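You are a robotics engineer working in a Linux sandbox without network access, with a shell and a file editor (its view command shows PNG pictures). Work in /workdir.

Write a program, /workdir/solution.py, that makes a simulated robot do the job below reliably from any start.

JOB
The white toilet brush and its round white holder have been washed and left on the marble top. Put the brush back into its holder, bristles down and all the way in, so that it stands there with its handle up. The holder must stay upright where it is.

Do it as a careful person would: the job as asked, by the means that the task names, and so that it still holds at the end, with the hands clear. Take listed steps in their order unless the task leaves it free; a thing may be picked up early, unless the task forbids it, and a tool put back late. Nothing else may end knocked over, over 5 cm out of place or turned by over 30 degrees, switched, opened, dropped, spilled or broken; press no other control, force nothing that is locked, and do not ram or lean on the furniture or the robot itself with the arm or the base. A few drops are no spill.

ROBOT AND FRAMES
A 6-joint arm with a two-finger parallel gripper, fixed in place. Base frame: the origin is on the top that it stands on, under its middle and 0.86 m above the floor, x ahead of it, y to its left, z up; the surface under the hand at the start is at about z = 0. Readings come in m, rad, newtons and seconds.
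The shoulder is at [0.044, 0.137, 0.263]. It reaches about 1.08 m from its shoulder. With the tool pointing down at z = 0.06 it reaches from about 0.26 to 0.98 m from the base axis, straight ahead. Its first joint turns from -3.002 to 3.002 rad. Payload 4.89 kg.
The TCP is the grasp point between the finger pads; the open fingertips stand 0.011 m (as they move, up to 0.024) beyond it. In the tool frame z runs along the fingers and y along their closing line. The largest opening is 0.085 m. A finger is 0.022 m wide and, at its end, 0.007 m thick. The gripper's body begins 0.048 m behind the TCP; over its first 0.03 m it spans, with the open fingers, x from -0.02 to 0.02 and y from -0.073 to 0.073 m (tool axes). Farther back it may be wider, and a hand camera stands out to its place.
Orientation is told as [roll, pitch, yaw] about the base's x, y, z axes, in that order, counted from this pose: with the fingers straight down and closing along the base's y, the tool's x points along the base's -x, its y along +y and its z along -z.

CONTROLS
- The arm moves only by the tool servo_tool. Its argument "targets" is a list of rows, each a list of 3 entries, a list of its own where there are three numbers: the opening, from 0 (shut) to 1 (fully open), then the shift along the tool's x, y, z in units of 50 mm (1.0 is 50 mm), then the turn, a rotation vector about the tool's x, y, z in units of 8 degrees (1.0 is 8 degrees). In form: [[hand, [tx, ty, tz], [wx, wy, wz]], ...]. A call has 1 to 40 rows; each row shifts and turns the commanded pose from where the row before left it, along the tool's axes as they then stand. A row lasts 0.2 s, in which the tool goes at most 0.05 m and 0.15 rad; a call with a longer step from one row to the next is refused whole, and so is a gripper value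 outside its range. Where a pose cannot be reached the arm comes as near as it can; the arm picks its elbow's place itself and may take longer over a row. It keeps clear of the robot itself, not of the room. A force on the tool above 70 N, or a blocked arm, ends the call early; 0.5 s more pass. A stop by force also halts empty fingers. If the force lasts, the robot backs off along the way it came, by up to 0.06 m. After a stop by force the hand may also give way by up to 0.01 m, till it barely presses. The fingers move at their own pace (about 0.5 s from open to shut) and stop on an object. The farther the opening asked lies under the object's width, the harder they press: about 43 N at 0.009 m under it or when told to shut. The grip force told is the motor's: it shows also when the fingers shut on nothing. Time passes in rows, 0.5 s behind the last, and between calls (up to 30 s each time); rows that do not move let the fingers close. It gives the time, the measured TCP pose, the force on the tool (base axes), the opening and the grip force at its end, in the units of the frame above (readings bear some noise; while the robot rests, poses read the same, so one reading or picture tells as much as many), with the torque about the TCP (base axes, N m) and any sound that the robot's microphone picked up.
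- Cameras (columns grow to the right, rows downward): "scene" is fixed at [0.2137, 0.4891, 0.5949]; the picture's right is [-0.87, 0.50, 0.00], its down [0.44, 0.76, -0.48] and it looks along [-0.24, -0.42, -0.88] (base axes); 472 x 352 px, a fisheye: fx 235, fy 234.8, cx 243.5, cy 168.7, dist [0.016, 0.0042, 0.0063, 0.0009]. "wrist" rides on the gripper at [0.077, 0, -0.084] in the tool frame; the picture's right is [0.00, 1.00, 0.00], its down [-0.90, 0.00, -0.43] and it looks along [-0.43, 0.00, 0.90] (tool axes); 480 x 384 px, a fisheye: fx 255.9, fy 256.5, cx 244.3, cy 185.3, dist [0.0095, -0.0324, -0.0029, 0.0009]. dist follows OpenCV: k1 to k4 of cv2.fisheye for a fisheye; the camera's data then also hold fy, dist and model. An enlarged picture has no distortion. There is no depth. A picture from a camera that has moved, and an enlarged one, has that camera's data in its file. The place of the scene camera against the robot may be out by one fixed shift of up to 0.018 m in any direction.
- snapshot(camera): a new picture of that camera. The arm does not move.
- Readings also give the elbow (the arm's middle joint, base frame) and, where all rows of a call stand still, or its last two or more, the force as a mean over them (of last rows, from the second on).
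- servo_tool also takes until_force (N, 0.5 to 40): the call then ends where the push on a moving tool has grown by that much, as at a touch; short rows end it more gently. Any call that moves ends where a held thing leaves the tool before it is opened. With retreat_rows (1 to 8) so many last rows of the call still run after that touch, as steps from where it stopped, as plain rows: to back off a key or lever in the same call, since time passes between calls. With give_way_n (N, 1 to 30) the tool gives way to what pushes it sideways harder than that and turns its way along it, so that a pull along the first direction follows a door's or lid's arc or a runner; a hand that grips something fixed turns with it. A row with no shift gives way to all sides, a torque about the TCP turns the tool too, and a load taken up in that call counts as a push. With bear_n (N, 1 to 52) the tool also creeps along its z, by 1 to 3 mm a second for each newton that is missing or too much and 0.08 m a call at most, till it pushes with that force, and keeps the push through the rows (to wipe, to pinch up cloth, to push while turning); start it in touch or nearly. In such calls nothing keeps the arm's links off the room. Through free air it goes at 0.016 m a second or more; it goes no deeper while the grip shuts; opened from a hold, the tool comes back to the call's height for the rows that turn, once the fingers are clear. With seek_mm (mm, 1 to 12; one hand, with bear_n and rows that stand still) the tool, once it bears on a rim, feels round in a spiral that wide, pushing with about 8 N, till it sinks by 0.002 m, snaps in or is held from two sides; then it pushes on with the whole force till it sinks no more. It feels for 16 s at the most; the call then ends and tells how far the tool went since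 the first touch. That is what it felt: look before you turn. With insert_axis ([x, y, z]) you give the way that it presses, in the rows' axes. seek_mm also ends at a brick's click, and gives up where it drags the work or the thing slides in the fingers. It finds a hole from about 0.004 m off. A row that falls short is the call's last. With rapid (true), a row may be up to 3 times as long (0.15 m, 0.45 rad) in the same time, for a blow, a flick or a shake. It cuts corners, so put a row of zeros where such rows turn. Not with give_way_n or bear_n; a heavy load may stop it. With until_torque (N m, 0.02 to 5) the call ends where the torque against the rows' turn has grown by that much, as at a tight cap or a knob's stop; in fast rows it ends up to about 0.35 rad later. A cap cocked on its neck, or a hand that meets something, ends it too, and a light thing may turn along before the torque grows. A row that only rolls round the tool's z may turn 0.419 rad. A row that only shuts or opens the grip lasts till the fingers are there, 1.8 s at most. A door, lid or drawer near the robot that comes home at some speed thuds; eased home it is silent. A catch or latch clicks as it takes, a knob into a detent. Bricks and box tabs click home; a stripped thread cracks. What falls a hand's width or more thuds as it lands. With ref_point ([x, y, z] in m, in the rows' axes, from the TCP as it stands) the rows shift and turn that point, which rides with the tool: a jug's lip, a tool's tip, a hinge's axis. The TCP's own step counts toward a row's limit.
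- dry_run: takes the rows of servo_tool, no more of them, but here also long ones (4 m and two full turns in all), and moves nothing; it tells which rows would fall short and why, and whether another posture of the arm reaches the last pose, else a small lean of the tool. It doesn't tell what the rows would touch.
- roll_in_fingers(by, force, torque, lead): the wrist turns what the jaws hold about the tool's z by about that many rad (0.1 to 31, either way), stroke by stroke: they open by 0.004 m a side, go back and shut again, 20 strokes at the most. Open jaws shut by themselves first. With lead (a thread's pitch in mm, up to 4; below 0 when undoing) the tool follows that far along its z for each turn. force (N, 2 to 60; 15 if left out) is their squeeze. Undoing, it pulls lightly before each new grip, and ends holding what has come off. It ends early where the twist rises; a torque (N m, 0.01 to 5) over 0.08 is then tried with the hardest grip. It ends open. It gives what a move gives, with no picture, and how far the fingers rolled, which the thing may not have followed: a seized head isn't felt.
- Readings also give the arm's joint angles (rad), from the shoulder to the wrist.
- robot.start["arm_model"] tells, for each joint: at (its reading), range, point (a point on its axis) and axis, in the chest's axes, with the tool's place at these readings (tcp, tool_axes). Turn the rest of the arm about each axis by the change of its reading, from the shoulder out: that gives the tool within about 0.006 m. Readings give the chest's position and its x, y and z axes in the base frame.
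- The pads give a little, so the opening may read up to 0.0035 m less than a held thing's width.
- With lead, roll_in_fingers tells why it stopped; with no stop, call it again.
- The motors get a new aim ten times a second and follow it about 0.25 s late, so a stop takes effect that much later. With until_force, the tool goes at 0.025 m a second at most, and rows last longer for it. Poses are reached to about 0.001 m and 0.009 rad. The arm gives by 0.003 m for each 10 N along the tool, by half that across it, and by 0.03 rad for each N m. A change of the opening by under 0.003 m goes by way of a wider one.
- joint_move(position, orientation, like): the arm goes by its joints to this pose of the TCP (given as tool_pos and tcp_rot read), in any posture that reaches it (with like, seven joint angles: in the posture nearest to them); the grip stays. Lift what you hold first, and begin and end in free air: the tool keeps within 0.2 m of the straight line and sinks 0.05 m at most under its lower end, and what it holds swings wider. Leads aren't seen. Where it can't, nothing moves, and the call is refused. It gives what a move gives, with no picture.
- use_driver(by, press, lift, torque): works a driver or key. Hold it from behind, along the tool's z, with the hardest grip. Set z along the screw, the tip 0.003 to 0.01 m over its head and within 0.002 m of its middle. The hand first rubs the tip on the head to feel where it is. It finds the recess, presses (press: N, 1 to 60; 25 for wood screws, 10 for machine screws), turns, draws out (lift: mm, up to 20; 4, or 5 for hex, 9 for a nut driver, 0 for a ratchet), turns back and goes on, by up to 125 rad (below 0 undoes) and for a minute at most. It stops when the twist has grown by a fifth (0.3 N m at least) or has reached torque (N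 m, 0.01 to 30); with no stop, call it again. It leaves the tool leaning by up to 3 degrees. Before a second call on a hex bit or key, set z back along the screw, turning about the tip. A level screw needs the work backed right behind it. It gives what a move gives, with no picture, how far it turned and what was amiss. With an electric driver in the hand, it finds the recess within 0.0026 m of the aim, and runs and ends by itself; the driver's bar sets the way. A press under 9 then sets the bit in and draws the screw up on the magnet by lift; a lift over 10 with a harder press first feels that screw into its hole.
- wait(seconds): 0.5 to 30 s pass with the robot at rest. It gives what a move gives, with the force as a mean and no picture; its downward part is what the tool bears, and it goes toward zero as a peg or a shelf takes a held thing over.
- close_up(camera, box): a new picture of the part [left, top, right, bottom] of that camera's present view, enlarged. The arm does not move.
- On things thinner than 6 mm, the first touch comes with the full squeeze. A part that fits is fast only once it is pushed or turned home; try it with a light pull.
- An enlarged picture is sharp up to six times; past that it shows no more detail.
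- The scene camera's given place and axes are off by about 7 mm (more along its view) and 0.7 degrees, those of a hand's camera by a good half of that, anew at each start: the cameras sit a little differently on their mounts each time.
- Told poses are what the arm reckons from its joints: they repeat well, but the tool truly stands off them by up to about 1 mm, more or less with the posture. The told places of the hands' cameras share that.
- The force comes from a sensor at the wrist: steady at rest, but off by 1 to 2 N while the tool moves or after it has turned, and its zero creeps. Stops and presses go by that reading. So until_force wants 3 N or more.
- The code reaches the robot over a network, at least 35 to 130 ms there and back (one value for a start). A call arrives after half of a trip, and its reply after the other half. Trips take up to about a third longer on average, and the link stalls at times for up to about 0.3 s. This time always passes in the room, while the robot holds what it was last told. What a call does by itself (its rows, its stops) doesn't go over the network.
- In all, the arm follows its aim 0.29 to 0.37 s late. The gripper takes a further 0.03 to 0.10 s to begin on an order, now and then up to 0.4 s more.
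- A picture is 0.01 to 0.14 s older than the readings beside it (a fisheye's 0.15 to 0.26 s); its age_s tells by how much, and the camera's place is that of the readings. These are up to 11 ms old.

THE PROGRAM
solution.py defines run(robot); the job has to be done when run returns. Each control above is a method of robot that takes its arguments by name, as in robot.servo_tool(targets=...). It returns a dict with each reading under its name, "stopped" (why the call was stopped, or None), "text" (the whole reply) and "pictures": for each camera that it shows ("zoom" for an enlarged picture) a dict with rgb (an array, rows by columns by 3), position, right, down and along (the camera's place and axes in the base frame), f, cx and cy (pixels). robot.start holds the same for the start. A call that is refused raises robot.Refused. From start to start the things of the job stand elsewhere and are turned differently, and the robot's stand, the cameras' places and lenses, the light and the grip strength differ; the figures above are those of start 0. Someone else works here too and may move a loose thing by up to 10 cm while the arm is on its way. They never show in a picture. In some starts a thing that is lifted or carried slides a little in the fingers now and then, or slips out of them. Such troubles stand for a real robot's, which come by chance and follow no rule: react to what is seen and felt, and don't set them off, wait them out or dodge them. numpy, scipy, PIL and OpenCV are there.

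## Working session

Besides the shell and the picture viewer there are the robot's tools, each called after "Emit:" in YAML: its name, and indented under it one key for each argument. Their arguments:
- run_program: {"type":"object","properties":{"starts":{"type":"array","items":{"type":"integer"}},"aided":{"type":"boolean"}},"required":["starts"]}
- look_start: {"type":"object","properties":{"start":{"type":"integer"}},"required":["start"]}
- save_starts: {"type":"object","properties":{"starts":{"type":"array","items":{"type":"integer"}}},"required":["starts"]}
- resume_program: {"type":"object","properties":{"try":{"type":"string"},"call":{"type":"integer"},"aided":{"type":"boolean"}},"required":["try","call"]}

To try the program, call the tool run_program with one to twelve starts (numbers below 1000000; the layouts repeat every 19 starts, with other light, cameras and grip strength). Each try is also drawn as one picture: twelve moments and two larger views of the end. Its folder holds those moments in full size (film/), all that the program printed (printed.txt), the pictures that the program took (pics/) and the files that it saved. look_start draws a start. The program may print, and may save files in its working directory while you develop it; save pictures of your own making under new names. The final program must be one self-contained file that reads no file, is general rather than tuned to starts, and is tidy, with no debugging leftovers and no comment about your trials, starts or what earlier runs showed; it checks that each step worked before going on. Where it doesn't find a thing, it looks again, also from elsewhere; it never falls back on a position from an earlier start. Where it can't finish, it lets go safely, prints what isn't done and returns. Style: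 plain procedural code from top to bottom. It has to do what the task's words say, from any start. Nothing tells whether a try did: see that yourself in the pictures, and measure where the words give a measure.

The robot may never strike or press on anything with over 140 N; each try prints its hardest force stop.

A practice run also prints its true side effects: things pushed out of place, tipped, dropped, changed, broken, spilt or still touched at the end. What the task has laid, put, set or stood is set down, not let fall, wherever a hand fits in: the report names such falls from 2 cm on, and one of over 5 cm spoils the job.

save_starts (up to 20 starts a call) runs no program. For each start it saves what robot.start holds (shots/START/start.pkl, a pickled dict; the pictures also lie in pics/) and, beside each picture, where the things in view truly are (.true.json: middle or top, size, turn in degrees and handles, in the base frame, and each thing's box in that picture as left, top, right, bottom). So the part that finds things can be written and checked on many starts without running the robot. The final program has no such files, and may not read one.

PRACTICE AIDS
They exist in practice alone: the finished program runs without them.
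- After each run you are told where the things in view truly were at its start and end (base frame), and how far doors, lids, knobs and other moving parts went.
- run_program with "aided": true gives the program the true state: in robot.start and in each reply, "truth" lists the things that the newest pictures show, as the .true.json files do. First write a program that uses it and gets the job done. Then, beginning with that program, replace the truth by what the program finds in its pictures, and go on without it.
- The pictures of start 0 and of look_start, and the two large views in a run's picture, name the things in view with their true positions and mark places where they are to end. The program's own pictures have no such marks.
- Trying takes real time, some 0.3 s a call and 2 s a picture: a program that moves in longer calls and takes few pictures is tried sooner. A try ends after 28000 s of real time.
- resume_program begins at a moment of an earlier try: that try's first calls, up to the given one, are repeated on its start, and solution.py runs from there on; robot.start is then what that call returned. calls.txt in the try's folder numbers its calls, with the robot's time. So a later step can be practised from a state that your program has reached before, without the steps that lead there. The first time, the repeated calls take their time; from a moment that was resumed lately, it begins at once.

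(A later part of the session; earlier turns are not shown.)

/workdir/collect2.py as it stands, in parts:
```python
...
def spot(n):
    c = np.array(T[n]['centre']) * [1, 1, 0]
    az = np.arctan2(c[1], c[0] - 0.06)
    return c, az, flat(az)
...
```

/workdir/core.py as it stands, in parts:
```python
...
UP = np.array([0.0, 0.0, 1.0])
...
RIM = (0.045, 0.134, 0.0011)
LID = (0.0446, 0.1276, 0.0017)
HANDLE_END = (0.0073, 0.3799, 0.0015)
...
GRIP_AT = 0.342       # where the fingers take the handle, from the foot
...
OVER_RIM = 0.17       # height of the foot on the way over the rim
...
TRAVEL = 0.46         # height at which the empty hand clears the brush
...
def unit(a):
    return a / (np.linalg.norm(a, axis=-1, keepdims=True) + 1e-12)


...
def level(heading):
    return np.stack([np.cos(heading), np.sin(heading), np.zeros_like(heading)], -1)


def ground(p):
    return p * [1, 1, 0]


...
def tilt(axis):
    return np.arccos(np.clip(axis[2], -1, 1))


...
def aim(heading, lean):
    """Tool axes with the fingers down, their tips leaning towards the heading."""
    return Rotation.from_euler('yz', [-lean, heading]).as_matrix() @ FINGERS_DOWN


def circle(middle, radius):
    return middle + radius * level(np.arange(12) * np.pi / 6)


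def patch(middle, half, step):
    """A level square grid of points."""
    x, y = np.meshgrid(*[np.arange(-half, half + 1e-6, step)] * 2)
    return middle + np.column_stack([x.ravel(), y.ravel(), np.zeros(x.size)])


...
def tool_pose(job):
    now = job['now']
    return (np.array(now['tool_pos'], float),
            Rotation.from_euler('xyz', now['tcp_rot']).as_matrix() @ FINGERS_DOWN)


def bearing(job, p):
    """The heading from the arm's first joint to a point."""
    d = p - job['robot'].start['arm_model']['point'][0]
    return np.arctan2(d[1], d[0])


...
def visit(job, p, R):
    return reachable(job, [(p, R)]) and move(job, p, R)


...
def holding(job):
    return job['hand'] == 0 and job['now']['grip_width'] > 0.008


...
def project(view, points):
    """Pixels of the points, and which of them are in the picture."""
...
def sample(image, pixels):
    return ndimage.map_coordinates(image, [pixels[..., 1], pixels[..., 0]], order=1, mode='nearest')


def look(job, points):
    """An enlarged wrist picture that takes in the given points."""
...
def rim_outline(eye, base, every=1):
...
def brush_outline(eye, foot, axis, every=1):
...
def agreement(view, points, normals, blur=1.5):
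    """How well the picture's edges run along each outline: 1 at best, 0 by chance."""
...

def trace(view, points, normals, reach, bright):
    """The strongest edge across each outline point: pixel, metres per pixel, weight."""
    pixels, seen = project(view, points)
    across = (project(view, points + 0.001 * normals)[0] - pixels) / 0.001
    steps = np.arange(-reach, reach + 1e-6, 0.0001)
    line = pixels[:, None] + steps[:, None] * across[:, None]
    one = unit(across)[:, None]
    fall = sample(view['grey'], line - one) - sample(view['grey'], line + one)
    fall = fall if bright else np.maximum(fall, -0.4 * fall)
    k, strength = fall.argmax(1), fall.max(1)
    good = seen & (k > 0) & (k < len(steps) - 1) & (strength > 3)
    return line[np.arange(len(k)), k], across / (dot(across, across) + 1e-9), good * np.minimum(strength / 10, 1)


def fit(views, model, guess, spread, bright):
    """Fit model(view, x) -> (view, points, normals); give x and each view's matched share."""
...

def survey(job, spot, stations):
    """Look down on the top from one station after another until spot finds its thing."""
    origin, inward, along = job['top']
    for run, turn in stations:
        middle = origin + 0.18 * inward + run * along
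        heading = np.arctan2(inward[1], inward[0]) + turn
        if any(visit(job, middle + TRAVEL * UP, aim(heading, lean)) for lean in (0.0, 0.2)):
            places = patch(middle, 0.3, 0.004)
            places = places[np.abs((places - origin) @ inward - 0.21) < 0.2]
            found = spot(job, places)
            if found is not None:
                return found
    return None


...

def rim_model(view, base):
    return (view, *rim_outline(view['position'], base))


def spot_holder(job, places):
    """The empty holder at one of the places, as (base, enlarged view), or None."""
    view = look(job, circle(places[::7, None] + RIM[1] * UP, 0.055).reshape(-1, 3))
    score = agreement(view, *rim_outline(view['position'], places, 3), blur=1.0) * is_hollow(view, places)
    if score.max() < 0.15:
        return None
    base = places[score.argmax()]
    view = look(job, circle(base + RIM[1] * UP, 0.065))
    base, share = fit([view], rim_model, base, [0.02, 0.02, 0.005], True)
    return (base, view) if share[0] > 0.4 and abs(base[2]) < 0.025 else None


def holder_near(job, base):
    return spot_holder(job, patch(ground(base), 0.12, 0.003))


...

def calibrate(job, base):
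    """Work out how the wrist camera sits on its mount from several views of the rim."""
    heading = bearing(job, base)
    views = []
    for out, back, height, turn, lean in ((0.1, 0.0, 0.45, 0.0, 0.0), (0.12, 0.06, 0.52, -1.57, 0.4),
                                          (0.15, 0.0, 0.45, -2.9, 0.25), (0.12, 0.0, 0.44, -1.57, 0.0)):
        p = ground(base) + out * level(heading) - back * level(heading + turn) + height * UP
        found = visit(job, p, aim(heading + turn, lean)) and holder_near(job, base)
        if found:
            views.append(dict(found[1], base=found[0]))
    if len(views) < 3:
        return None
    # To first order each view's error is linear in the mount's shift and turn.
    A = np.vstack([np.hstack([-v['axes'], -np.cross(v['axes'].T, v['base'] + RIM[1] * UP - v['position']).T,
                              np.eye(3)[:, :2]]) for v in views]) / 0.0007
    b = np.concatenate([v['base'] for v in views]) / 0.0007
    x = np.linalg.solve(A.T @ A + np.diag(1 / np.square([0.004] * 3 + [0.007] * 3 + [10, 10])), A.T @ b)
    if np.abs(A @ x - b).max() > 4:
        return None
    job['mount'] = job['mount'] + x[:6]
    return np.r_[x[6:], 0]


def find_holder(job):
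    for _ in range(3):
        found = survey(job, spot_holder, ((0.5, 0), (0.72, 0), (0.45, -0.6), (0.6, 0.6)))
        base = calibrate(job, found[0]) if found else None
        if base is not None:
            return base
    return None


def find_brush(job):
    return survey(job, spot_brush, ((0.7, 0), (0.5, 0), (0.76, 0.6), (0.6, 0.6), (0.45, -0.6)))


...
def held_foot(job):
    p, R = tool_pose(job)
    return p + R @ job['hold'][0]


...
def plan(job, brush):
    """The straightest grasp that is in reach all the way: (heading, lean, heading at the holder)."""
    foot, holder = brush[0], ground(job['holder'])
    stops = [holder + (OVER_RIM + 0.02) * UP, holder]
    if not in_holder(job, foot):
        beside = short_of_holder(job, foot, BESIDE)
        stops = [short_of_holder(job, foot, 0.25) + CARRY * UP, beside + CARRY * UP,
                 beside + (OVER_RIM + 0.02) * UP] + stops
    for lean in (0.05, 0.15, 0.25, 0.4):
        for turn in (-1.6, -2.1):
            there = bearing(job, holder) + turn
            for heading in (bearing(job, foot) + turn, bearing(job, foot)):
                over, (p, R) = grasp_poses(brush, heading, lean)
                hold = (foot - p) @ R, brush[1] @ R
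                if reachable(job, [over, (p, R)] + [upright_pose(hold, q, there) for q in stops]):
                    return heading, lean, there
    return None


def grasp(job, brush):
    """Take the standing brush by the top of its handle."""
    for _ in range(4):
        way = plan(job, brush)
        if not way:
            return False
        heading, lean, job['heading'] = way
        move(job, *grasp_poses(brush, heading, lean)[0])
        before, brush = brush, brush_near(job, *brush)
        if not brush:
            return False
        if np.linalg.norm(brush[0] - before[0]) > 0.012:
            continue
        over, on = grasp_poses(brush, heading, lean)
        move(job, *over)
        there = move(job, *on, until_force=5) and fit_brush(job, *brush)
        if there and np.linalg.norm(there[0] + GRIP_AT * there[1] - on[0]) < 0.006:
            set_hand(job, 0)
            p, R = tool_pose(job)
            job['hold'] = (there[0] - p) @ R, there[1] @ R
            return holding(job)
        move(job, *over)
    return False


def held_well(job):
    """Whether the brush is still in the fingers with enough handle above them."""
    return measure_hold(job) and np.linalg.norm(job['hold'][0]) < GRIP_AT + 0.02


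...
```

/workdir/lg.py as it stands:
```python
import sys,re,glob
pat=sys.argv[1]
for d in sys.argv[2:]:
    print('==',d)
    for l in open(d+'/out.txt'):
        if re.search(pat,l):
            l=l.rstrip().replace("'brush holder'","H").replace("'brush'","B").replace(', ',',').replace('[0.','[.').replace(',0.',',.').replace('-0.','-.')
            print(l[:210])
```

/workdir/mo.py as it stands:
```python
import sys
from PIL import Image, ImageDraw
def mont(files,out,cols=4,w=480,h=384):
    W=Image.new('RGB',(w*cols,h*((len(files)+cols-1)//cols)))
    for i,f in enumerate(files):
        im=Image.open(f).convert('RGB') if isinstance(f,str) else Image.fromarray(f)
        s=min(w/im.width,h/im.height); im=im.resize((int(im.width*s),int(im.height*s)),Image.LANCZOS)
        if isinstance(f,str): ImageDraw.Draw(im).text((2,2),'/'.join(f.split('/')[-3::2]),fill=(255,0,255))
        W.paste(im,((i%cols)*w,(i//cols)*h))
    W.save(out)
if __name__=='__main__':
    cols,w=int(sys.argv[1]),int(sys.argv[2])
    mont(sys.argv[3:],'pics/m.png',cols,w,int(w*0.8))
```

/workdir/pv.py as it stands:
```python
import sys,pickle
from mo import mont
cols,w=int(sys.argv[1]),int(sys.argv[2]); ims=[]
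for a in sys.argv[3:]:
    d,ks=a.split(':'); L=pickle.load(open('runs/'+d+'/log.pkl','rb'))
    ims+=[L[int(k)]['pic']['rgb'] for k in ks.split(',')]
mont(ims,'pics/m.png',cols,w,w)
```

```bash
cd /workdir; cat > sm.py <<'E'
import sys,re,ast,numpy as np
for d in sys.argv[1:]:
    o=[]; last=None; touched=False
    for l in open(d+'/out.txt'):
        A=lambda: [np.array(ast.literal_eval(x)) for x in re.findall(r'\[[^\]]*\]',l)]
        if l.startswith('TOUCH'): o.append('T(%.1f,%.1f,%.0f)'%tuple(A()[0]*1000)); touched=True
        elif ' grasp ' in l: o.append('G'+l.split()[2][0]); last=np.linalg.norm(A()[1]) if 'True' in l else None
        elif 'measure_hold True' in l:
            a=A(); n=np.linalg.norm(a[1])
            if last and abs(n-last)>0.004: o.append('slide%.0f@%.0f'%((n-last)*1000,a[0][2]*1000))
            last=n
            if touched and len(a)>3: o[-1]+='=%d'%round(a[3][2]*1000)
            touched=False
        elif 'measure_hold False' in l: o.append('MH-')
        elif 'left the' in l: o.append('LOST')
        elif 'let_go' in l: o.append('|'); touched=False
        elif 'set_down' in l: o.append('down')
        elif 'stand_up' in l: o.append('STAND'+l.split()[2][0])
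        elif re.search(r'(spot_holder|fit_brush|calibrate|plan|spot_fallen) None',l): o.append(l.split()[1]+'-')
    print(d[9:],' '.join(o))
E
python sm.py runs/018_*
```

```text
start10 GT T(-0.2,1.1,12)=204 T(-0.8,0.0,12)=204 T(1.2,0.1,6)=198 |
start11 GT T(0.1,-0.6,14)=204 T(-0.3,-0.3,12)=204 T(0.6,-0.3,12)=204 T(0.5,0.9,12)=204 T(-0.2,0.6,13)=204 T(-0.7,0.5,12)=204 T(-0.2,-0.3,12)=204 T(1.3,-0.5,12)=204 T(0.3,-0.8,12) |
start13 spot_holder- fit_brush- GT T(0.6,0.3,12)=204 T(0.9,-0.2,8)=199 |
start14 GT T(0.4,0.3,12)=204 T(0.7,-0.0,12)=204 T(0.9,0.1,12)=204 T(1.4,1.1,12)=204 T(-0.1,1.0,12)=204 T(-1.2,0.1,12)=204 T(-0.0,-1.3,12)=204 T(0.6,-1.0,6)=199 |
start18 spot_holder- GT T(0.2,0.6,12)=204 T(-0.2,-0.4,12)=204 T(1.2,-0.5,6)=198 |
start2 fit_brush- GT T(0.5,-0.7,13)=204 T(-0.3,-0.2,7)=199 |
start25 GT slide19@20 fit_brush- MH- down | GT down | GT T(-0.2,0.8,14)=204 T(0.4,0.9,8)=198 |
start3 GT T(-0.3,-0.4,13)=204 T(-0.5,-0.6,13)=204 T(0.7,0.4,7)=198 |
start35 GT T(-0.1,0.8,13)=204 T(-0.1,0.7,12)=204 T(0.9,-0.2,12)=204 T(0.5,1.8,13)=204 T(-1.1,0.9,13)=204 T(-1.2,-0.1,12)=204 T(-0.6,-1.6,13)=204 T(0.8,-0.7,12)=204 T(0.3,0.3,13) |
start5 GT T(0.2,-0.0,9)=199 |
start9 GT T(0.8,-0.3,9)=199 |
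```

```bash
cd /workdir && for s in 13 18 2; do grep -B3 -E "(spot_holder|fit_brush) None" runs/018_start$s/out.txt | cut -c1-150; echo; done; awk '/grasp True/{f=1} f' runs/018_start25/out.txt | grep -v DRY | head -60 | cut -c1-230 | sed 's/{.*//'
```

```text
8.3 find_top ([-0.0973, 0.1007, -0.0] [0.6947, -0.7193, 0.0] [0.7193, 0.6947, -0.0])
      agr 0.69 pic 2
      fit [0.121] pic 3
12.2 spot_holder None {'brush': ([0.544, 0.48, 0.19], 0), 'brush holder': ([0.284, 0.339, 0.068], 0)}
--
30.8 calibrate [0.2826, 0.3401, 0.0] {'brush': ([0.544, 0.48, 0.19], 0), 'brush holder': ([0.284, 0.339, 0.068], 0)}
      agr 0.39 pic 14
      fit [0.1434, 0.0292] pic 16
33.2 fit_brush None {'brush': ([0.544, 0.48, 0.19], 0), 'brush holder': ([0.284, 0.339, 0.068], 0)}

8.4 find_top ([-0.0863, 0.0834, -0.0] [0.7193, -0.6947, 0.0] [0.6947, 0.7193, -0.0])
      agr 0.74 pic 2
      fit [0.1094] pic 3
12.6 spot_holder None {'brush': ([0.64, 0.614, 0.19], 0), 'brush holder': ([0.301, 0.374, 0.068], 0)}

21.7 calibrate [0.1542, 0.5889, 0.0] {'brush': ([0.028, 0.73, 0.19], 0), 'brush holder': ([0.154, 0.589, 0.068], 0)}
      agr 0.35 pic 10
      fit [0.2656, 0.1737] pic 12
23.8 fit_brush None {'brush': ([0.028, 0.73, 0.19], 0), 'brush holder': ([0.154, 0.589, 0.068], 0)}

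41.1 grasp True foot [0.0451, 0.7707, -0.0008] hold ([0.051, 0.0017, 0.338] [-0.142, -0.0022, -0.9899]) 0.0236 
      agr 0.67 pic 19
      fit [0.7417, 0.5194] pic 20
43.0 fit_brush ([0.0453, 0.7685, 0.0196] [-0.0067, 0.0172, 0.9998]) 
43.0 measure_hold True foot [0.0453, 0.7685, 0.0196] hold ([0.0527, 0.0005, 0.3574] [-0.1334, 0.0019, -0.9911]) 0.0236 
47.2 carry_to True foot [0.0469, 0.6205, 0.0401] hold ([0.0527, 0.0005, 0.3574] [-0.1334, 0.0019, -0.9911]) 0.0236 
      agr 0.37 pic 21
      fit [0.233, 0.103] pic 22
47.2 fit_brush None 
47.2 measure_hold False foot [0.0469, 0.6205, 0.0401] hold ([0.0527, 0.0005, 0.3574] [-0.1334, 0.0019, -0.9911]) 0.0236 
      STOP 49.0 stopped in row 2: the force on the tool changed by as much as was asked; the commanded pos [0.8, 0.1, 0.4] 0.0236
50.0 carry_to False foot [0.0472, 0.6206, 0.0303] hold ([0.0527, 0.0005, 0.3574] [-0.1334, 0.0019, -0.9911]) 0.0236 
50.0 set_down None foot [0.0472, 0.6206, 0.0303] hold ([0.0527, 0.0005, 0.3574] [-0.1334, 0.0019, -0.9911]) 0.0236 
53.2 let_go None
      agr 0.59 pic 23
      fit [0.8318, 0.6735] pic 25
55.3 fit_brush ([0.0459, 0.6344, -0.0006] [-0.0017, 0.0037, 1.0]) 
55.3 plan (-0.507 0.150 -0.513)
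      agr 0.74 pic 26
      fit [0.8077, 0.6575] pic 27
58.6 fit_brush ([0.0453, 0.635, -0.0008] [0.0025, 0.0045, 1.0]) 
      fit [0.7831, 0.5325] pic 29
65.2 fit_brush ([0.0467, 0.6348, -0.0005] [-0.0078, 0.0109, 0.9999]) 
66.9 grasp True foot [0.0467, 0.6348, -0.0005] hold ([0.0466, 0.0002, 0.3379] [-0.1305, 0.0007, -0.9914]) 0.0236 
      agr 0.67 pic 30
      fit [0.7462, 0.5184] pic 31
68.8 fit_brush ([0.0464, 0.6344, 0.0393] [-0.0057, 0.0137, 0.9999]) 
68.8 measure_hold True foot [0.0464, 0.6344, 0.0393] hold ([0.0469, 0.0008, 0.3381] [-0.131, 0.0023, -0.9914]) 0.0236 
70.6 carry_to True foot [0.0485, 0.6199, 0.0397] hold ([0.0469, 0.0008, 0.3381] [-0.131, 0.0023, -0.9914]) 0.0236 
      agr 0.64 pic 32
      fit [0.7056, 0.518] pic 33
70.6 fit_brush ([0.048, 0.6194, 0.0396] [-0.0041, 0.0036, 1.0]) 
70.6 measure_hold True foot [0.048, 0.6194, 0.0396] hold ([0.0472, 0.0001, 0.3382] [-0.1303, 0.0031, -0.9915]) 0.0236 
      agr 0.72 pic 34
      fit [0.8307] pic 35
70.6 spot_holder ([0.0535, 0.3711, 0.0024] .) 
74.8 carry_to True foot [0.0497, 0.4872, 0.0399] hold ([0.0472, 0.0001, 0.3382] [-0.1303, 0.0031, -0.9915]) 0.0236 
      agr 0.69 pic 36
      fit [0.7388, 0.54] pic 37
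74.8 fit_brush ([0.0499, 0.4866, 0.0399] [0.0023, -0.002, 1.0]) 
74.8 measure_hold True foot [0.0499, 0.4866, 0.0399] hold ([0.0467, -0.0004, 0.3382] [-0.1286, 0.0043, -0.9917]) 0.0236 
      agr 0.78 pic 38
      fit [0.8898] pic 39
74.8 spot_holder ([0.0536, 0.3707, 0.0012] .) 
      agr 0.67 pic 40
      fit [0.6791, 0.5373] pic 41
78.7 fit_brush ([0.0499, 0.4864, 0.1696] [0.0047, -0.002, 1.0]) 
78.7 measure_hold True foot [0.0499, 0.4864, 0.1696] hold ([0.0469, -0.0006, 0.3382] [-0.1307, 0.0055, -0.9914]) 0.0236 
      agr 0.75 pic 42
      fit [0.709, 0.5373] pic 43
84.3 fit_brush ([0.0502, 0.3726, 0.1276] [0.0274, -0.0172, 0.9995]) 
84.3 measure_hold True foot [0.0502, 0.3726, 0.1276] hold ([0.0508, -0.0003, 0.3401] [-0.1576, 0.0033, -0.9875]) 0.0236 
84.3 lower_into_holder False foot [0.0502, 0.3726, 0.1276] hold ([0.0508, -0.0003, 0.3401] [-0.1576, 0.0033, -0.9875]) 0.0236 
86.5 carry_to True foot [0.0494, 0.3735, 0.17] hold ([0.0508, -0.0003, 0.3401] [-0.1576, 0.0033, -0.9875]) 0.0236 
90.2 carry_to True foot [0.0552, 0.5214, 0.1698] hold ([0.0508, -0.0003, 0.3401] [-0.1576, 0.0033, -0.9875]) 0.0236 
      STOP 97.9 stopped in row 15: the force on the tool changed by as much as was asked; the commanded po [0.3, -0.1, 1.3] 0.0236
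99.0 carry_to False foot [0.057, 0.5208, 0.002] hold ([0.0508, -0.0003, 0.3401] [-0.1576, 0.0033, -0.9875]) 0.0236 
99.0 set_down None foot [0.057, 0.5208, 0.002] hold ([0.0508, -0.0003, 0.3401] [-0.1576, 0.0033, -0.9875]) 0.0236 
102.6 let_go None
      agr 0.61 pic 44
```

```bash
cd /workdir && python lg.py "^(47.2|78.7|84.3) measure_hold" runs/018_start25; python pv.py 4 450 018_start25:21,42 018_start13:2,3,14 018_start18:2,3 018_start2:10
```

```text
== runs/018_start25
47.2 measure_hold False foot [.0469,.6205,.0401] hold ([.0527,.0005,.3574] [-.1334,.0019,-.9911]) 0.0236 {B: ([.045,.628,.201],2),H: ([.055,.37,.068],0)}
78.7 measure_hold True foot [.0499,.4864,.1696] hold ([.0469,-.0006,.3382] [-.1307,.0055,-.9914]) 0.0236 {B: ([.053,.485,.361],1),H: ([.055,.37,.068],0)}
84.3 measure_hold True foot [.0502,.3726,.1276] hold ([.0508,-.0003,.3401] [-.1576,.0033,-.9875]) 0.0236 {B: ([.056,.369,.317],1),H: ([.055,.37,.068],0)}
```

View /workdir/pics/m.png

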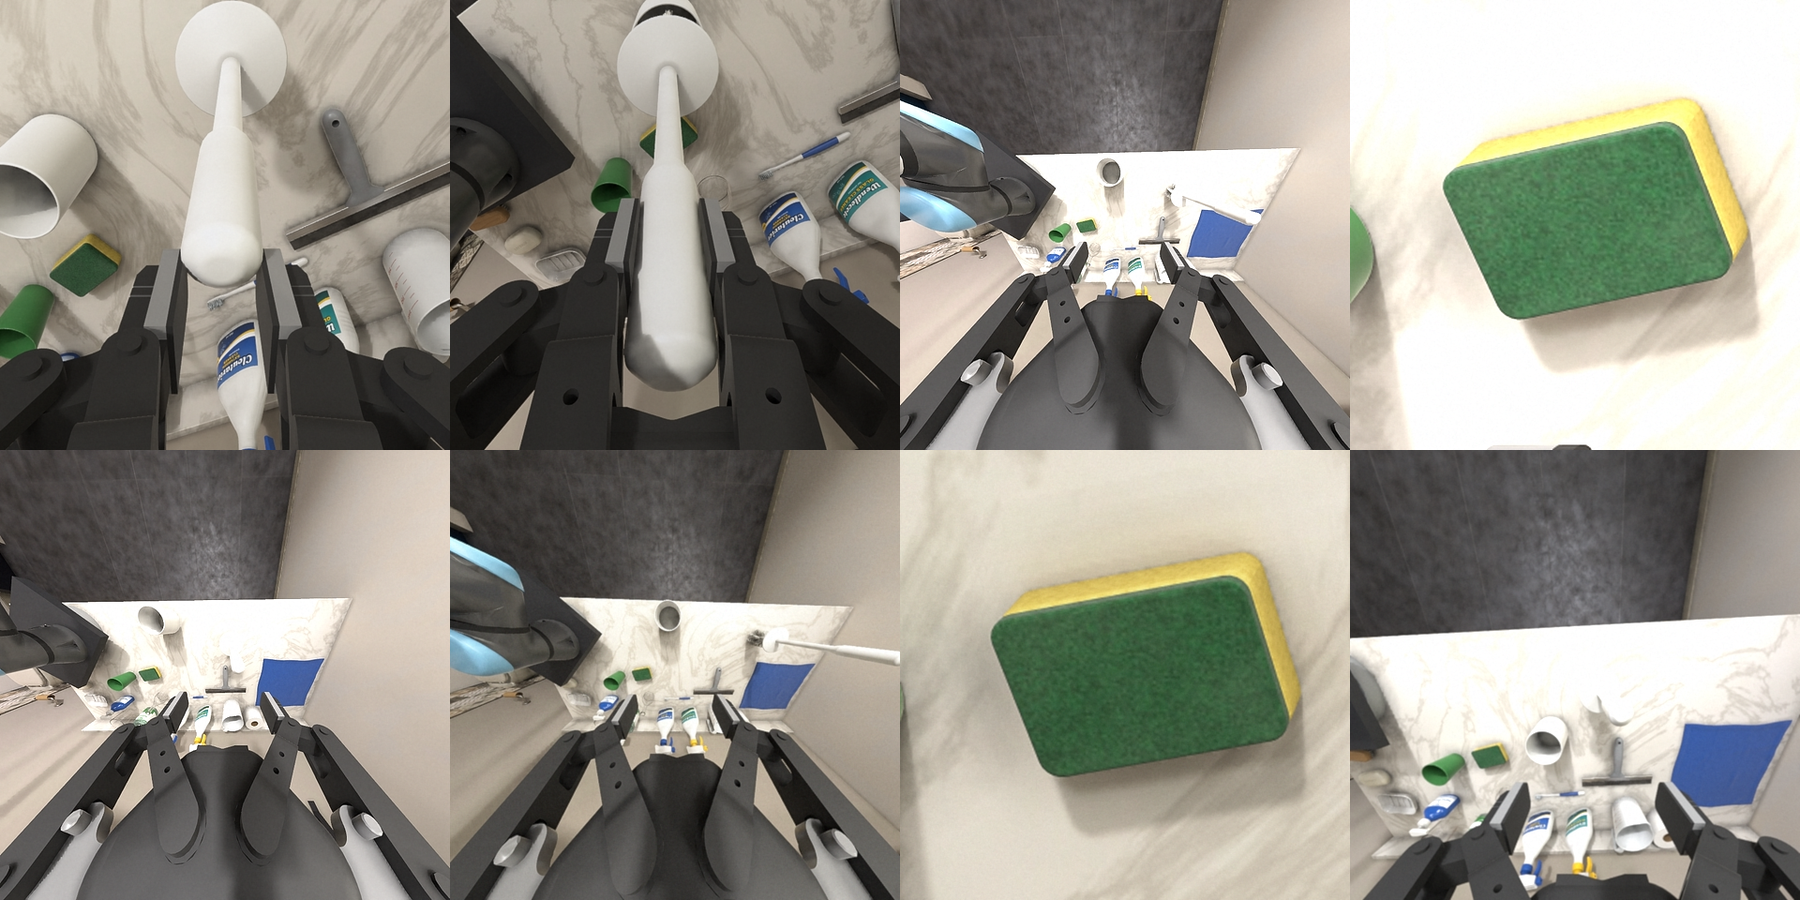

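```bash
cd /workdir && grep -A6 "^78.7 measure_hold" runs/018_start25/out.txt | cut -c1-200; grep -E " (7[89]|8[0-5])\.[0-9] s" runs/018_start25/calls.txt; grep -E "spot_holder|calibrate" runs/018_start25/out.txt | head -6 | cut -c1-60; python - <<'E'
import pickle,numpy as np
L=pickle.load(open('/workdir/runs/018_start25/log.pkl','rb'))
for k in (41,42): print(L[k]['now']['text'][:700]); print(L[k]['mount'])
E
```

```text
78.7 measure_hold True foot [0.0499, 0.4864, 0.1696] hold ([0.0469, -0.0006, 0.3382] [-0.1307, 0.0055, -0.9914]) 0.0236 {'brush': ([0.053, 0.485, 0.361], 1), 'brush holder': ([0.055, 0.37, 0.068], 0)}
      agr 0.75 pic 42
      fit [0.709, 0.5373] pic 43
84.3 fit_brush ([0.0502, 0.3726, 0.1276] [0.0274, -0.0172, 0.9995]) {'brush': ([0.056, 0.369, 0.317], 1), 'brush holder': ([0.055, 0.37, 0.068], 0)}
84.3 measure_hold True foot [0.0502, 0.3726, 0.1276] hold ([0.0508, -0.0003, 0.3401] [-0.1576, 0.0033, -0.9875]) 0.0236 {'brush': ([0.056, 0.369, 0.317], 1), 'brush holder': ([0.055, 0.37, 0.068], 0)}
84.3 lower_into_holder False foot [0.0502, 0.3726, 0.1276] hold ([0.0508, -0.0003, 0.3401] [-0.1576, 0.0033, -0.9875]) 0.0236 {'brush': ([0.056, 0.369, 0.317], 1), 'brush holder': ([0.055, 0.37, 0.068
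86.5 carry_to True foot [0.0494, 0.3735, 0.17] hold ([0.0508, -0.0003, 0.3401] [-0.1576, 0.0033, -0.9875]) 0.0236 {'brush': ([0.056, 0.369, 0.317], 1), 'brush holder': ([0.055, 0.37, 0.068], 0)}
89 78.7 s servo_tool
90 78.7 s close_up
91 78.9 s close_up
92 82.0 s servo_tool
93 84.3 s servo_tool
94 84.3 s close_up
95 84.5 s close_up
11.7 spot_holder ([0.0482, 0.3694, 0.0044] .) {'brush': ([0.
15.9 spot_holder ([0.0546, 0.3638, 0.0057] .) {'brush': ([0.
19.9 spot_holder ([0.0469, 0.3686, 0.0015] .) {'brush': ([0.
23.4 spot_holder ([0.052, 0.3767, 0.0029] .) {'brush': ([0.0
27.0 spot_holder ([0.0481, 0.3692, 0.0039] .) {'brush': ([0.
27.0 calibrate [0.0541, 0.3697, 0.0] {'brush': ([0.046, 0.77
clock: 78.7
tool_pos: [0.0528, 0.4835, 0.5111]
tcp_rot: [0.005, -0.126, -0.51]
ft_force: [0.5, 0.7, -1.7]
mean force: [0.18, 0.43, -1.49]
moment: [-0.12, 0.05, -0.02]
grip_width: 0.0236
grip_force: 45.2
joint angles: [1.367, -0.016, 0.0, 1.415, 1.367, 1.691, 1.878]
elbow: [0.0519, -0.005, 0.688]
joints allow a turn about the tool's z of: [1.047, -4.887]
chest position: [-0.0, -0.0002, 0.2629]
chest axes: [[1.0, 0.0, 0.0], [0.0, 1.0, 0.0], [0.0, 0.0, 1.0]]
[ 1.78918575e-03  1.76122087e-03  6.35346093e-03 -4.32510154e-03
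 -3.60502748e-03  9.18786929e-05]
clock: 84.3
tool_pos: [0.0562, 0.3676, 0.4714]
tcp_rot: [0.005, -0.126, -0.51]
ft_force: [0.3, -0.2, -0.8]
moment: [0.04, 0.04, -0.01]
grip_width: 0.0236
grip_force: 44.6
joint angles: [1.293, -0.314, 0.0, 1.766, 1.429, 1.695, 1.805]
elbow: [0.0171, -0.1239, 0.6671]
out of reach, approached as far as the arm can: row 4 (row 4: the arm would meet the robot's body; short by 0.007 m and 0.0 rad)
joints allow a turn about the tool's z of: [1.222, -4.712]
chest position: [-0.0, -0.0002, 0.2629]
chest axes: [[1.0, 0.0, 0.0], [0.0, 1.0, 0.0], [0.0, 0.0, 1.0]]
[ 1.78918575e-03  1.76122087e-03  6.35346093e-03 -4.32510154e-03
 -3.60502748e-03  9.18786929e-05]
```

```bash
cd /workdir && cat > t7.py <<'E'
import sys,re,ast,numpy as np
np.set_printoptions(suppress=True,precision=1)
ALL=[]
for d in sys.argv[1:]:
    E=[];t=None; H=[]; B=[]
    for l in open(d+'/out.txt'):
        A=lambda: [np.array(ast.literal_eval(x)) for x in re.findall(r'\[[^\]]*\]',l)]
        if ' plan (' in l: h=float(l.split()[-1][:-1]); M=np.array([[np.cos(h),np.sin(h),0],[-np.sin(h),np.cos(h),0],[0,0,1]])
        if l.startswith('TOUCH'): t=A()[0]
        elif 'measure_hold True' in l and t is not None:
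            a=A(); E.append(M@(t-(a[3]-a[4]*[1,1,0]-[0,0,.1905]))*1000); t=None
        elif 'spot_holder (' in l: a=A(); H.append(a[0]-a[-1]*[1,1,0])
        elif 'fit_brush (' in l and not E and t is None: a=A(); B.append(a[0]+0.1905*a[1]-a[2])
    if E:
        row=np.r_[np.mean(E,0),M@H[-1]*1000,M@B[-3]*1000,M@B[-1]*1000]; ALL.append(row); print(d[9:],len(E),row.reshape(4,3).tolist().__len__() and row)
print(np.median(ALL,0),np.std(ALL,0))
E
python t7.py runs/018_*
```

```text
start10 3 [ 0.6 -0.7 -1.7 -1.8 -0.1 -0.5 -1.4 -0.4 -1.1 -1.9 -0.8 -1.8]
start11 8 [ 0.8  0.  -1.1  0.5  0.4 -0.1  1.2  0.7  0.   0.7  0.3 -0.6]
start13 2 [ 0.1 -0.5 -0.8 -2.2 -0.2 -0.6 -2.3 -0.6  0.2 -1.9 -1.2 -0.4]
start14 8 [ 0.4  0.  -1.7 -0.9 -1.   0.2 -1.1 -0.8 -1.3 -0.2 -1.1 -1.7]
start18 3 [ 1.1  0.2 -1.4 -0.5  1.3  0.2  0.4  2.  -0.9  0.7  2.2 -1.7]
start2 2 [ 0.1  0.1 -0.6 -0.1  1.   1.  -0.7  0.8 -1.  -0.2  1.8 -0.5]
start25 2 [ 0.1  1.   0.4 -1.3 -0.3  0.6 -2.2  0.9 -0.2 -1.3  0.2 -0.4]
start3 3 [ 0.3  0.4 -0.6 -1.7  0.4 -0.4 -2.3  0.5  0.2 -1.9  0.7 -1.3]
start35 8 [ 1.5 -0.2 -0.9 -1.  -0.2  0.3 -0.3  0.  -0.8  0.6 -0.3 -0.5]
start5 1 [ 0.2 -0.   0.8  0.1  0.6  0.9 -0.2  0.6  1.2  0.2  1.4  1.3]
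start9 1 [ 0.3  0.8  0.2 -1.  -1.   1.2 -0.8 -0.8  1.5 -0.5 -1.1  1.1]
[ 0.3  0.  -0.8 -1.  -0.1  0.2 -0.8  0.5 -0.2 -0.2  0.2 -0.5] [0.4 0.5 0.8 0.8 0.7 0.6 1.1 0.8 0.9 1.  1.2 1. ]
```

```bash
cd /workdir && python - <<'E'
s=open('core.py').read()
def between(a,b,new):
    global s
    i=s.index(a); j=s.index(b,i); s=s[:i]+new+s[j:]
between("def survey(","def rim_model",'''def survey(job, spot, runs):
    """Look down on one stretch of the top after another until spot finds its thing there."""
    origin, inward, along = job['top']
    for turn in (0.0, -0.6, 0.8):
        heading = np.arctan2(inward[1], inward[0]) + turn
        for run in runs:
            station = origin + 0.17 * inward + np.clip(run + 0.1 * turn, 0.46, 0.74) * along + TRAVEL * UP
            if any(visit(job, station, aim(heading, lean)) for lean in (0.0, 0.2)):
                found = spot(job, origin + 0.2 * inward + run * along, 0.18)
                if found:
                    return found
    return None


def is_hollow(view, bases):
    """Whether a rim at each place would be pale and ring a darker, colourless inside."""
    rim, inside = (project(view, circle(bases[:, None] + RIM[1] * UP, r))[0] for r in (RIM[0], 0.03))
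    pale = np.median(sample(view['grey'], rim), 1)
    dark = np.percentile(sample(view['grey'], inside), 20, axis=1)
    colour = np.median(sample(cv2.cvtColor(view['rgb'], cv2.COLOR_RGB2HSV)[..., 1], inside), 1)
    return (dark < 0.85 * pale) & (pale > 0.75 * np.median(view['grey'])) & (colour < 110)


''')
between("def spot_holder(","def calibrate",'''def spot_holder(job, middle, half=0.12):
    """The empty holder within a square of the top, as (base, enlarged view), or None."""
    view = look(job, patch(ground(middle) + RIM[1] * UP, half + 0.05, 0.02))
    places = patch(ground(middle), half, 0.003)
    score = agreement(view, *rim_outline(view['position'], places, 3), blur=1.0) * is_hollow(view, places)
    for base in peaks(places, score):
        view = look(job, circle(base + RIM[1] * UP, 0.065))
        base, share = fit([view], rim_model, base, [0.02, 0.02, 0.005], True)
        if share[0] > 0.45 and abs(base[2]) < 0.025:
            return base, view
    return None


def brush_bounds(foot, axis):
    return np.vstack([circle(foot + LID[1] * axis, 0.07), circle(foot + (HANDLE_END[1] + 0.005) * axis, 0.02)])


def fit_brush(job, foot, axis, whole=None):
    """The exact pose of a brush that is about at the given one, or None."""
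    lid, grip = foot + LID[1] * axis, foot + GRIP_AT * axis
    views = [whole or look(job, brush_bounds(foot, axis)), look(job, circle(lid, 0.065))]
    side = unit(np.cross(axis, views[0]['position'] - grip))

    def pose(x):
        direction = unit(grip + x[3] * side + x[4] * np.cross(side, axis) - x[:3])
        return x[:3] - LID[1] * direction, direction

    # The fingers hide the grip's edges, but they also keep it at its distance from the camera.
    x, share = fit(views, lambda v, x: (v, *brush_outline(v['position'], *pose(x))), np.r_[lid, 0, 0],
                   [0.01, 0.01, 0.005, 0.01, 0.0003 if holding(job) else 0.01], False)
    return pose(x) if share[0] > 0.4 else None


def spot_brush(job, middle, half=0.12):
    """The pose of a brush that stands within a square of the top, or None."""
    view = look(job, patch(ground(middle) + LID[1] * UP, half + 0.05, 0.02))
    places = patch(ground(middle) + 0.003 * UP, half, 0.003)
    for foot in peaks(places, agreement(view, *brush_outline(view['position'], places, UP, 2))):
        brush = fit_leaning(job, foot, UP)
        if brush:
            return brush
    return None


def fit_leaning(job, foot, axis):
    """Like fit_brush, where the handle may lean some degrees more or less."""
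    view = look(job, np.vstack([brush_bounds(foot, axis), circle(foot + HANDLE_END[1] * axis, 0.035)]))
    axes = unit(patch(axis, 0.12, 0.008))
    feet = foot + LID[1] * (axis - axes)
    k = agreement(view, *brush_outline(view['position'], feet, axes), blur=2.5).argmax()
    return fit_brush(job, feet[k], axes[k], view)


def brush_near(job, foot, axis):
    """Measure the brush where it was last seen, or else look for it round that place."""
    return fit_leaning(job, foot, axis) or spot_brush(job, foot)


def measure_hold(job):
    """See whether the brush has slid or swung in the fingers, and if so how it sits now."""
    if not holding(job):
        return False
    p, R = tool_pose(job)
    foot, axis = job['hold']
    view = look(job, brush_bounds(p + R @ foot, R @ axis))
    slide, *swing = np.mgrid[-0.009:0.06:0.003, -0.12:0.13:0.015, -0.24:0.25:0.015].reshape(3, -1, 1)
    swung = Rotation.from_matrix(R) * Rotation.from_euler('xy', np.hstack(swing))
    feet, axes = p + swung.apply(foot - slide * axis), swung.apply(axis)
    k = agreement(view, *brush_outline(view['position'], feet, axes, 2), blur=2.0).argmax()
    brush = fit_brush(job, feet[k], axes[k], view)
    if brush and np.linalg.norm(brush[0] - held_foot(job)) > 0.0025:
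        job['hold'] = (brush[0] - p) @ R, brush[1] @ R
    return brush is not None


''')
s=s.replace("def trace(",'''def peaks(places, score):
    """The two best places that are well apart and score better than chance."""
    best = score.argmax()
    second = (score * (np.linalg.norm(places - places[best], axis=1) > 0.04)).argmax()
    return [places[k] for k in (best, second) if score[k] > 0.22]


def trace(''')
s=s.replace("holder_near(job,","spot_holder(job,")
s=s.replace("((0.5, 0), (0.72, 0), (0.45, -0.6), (0.6, 0.6))","(0.48, 0.72, 0.3, 0.9)").replace("((0.7, 0), (0.5, 0), (0.76, 0.6), (0.6, 0.6), (0.45, -0.6))","(0.72, 0.48, 0.9, 0.3)")
s=s.replace("""    stops = [holder + (OVER_RIM + 0.02) * UP, holder]
""","""    nearer = holder - 0.02 * level(bearing(job, holder))
    stops = [nearer + (OVER_RIM + 0.02) * UP, nearer + 0.1 * UP, nearer]
""")
s=s.replace("""            job['hold'] = (there[0] - p) @ R, there[1] @ R
""","""            axis = there[1] if tilt(there[1]) > 0.035 else UP
            job['hold'] = (there[0] + LID[1] * (there[1] - axis) - p) @ R, axis @ R
""")
s=s.replace("< GRIP_AT + 0.02","< GRIP_AT + 0.015")
open('core.py','w').write(s)
E
cat core.py dbg.py > solution.py; python -c "import solution"
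```

```text
(no output)
```

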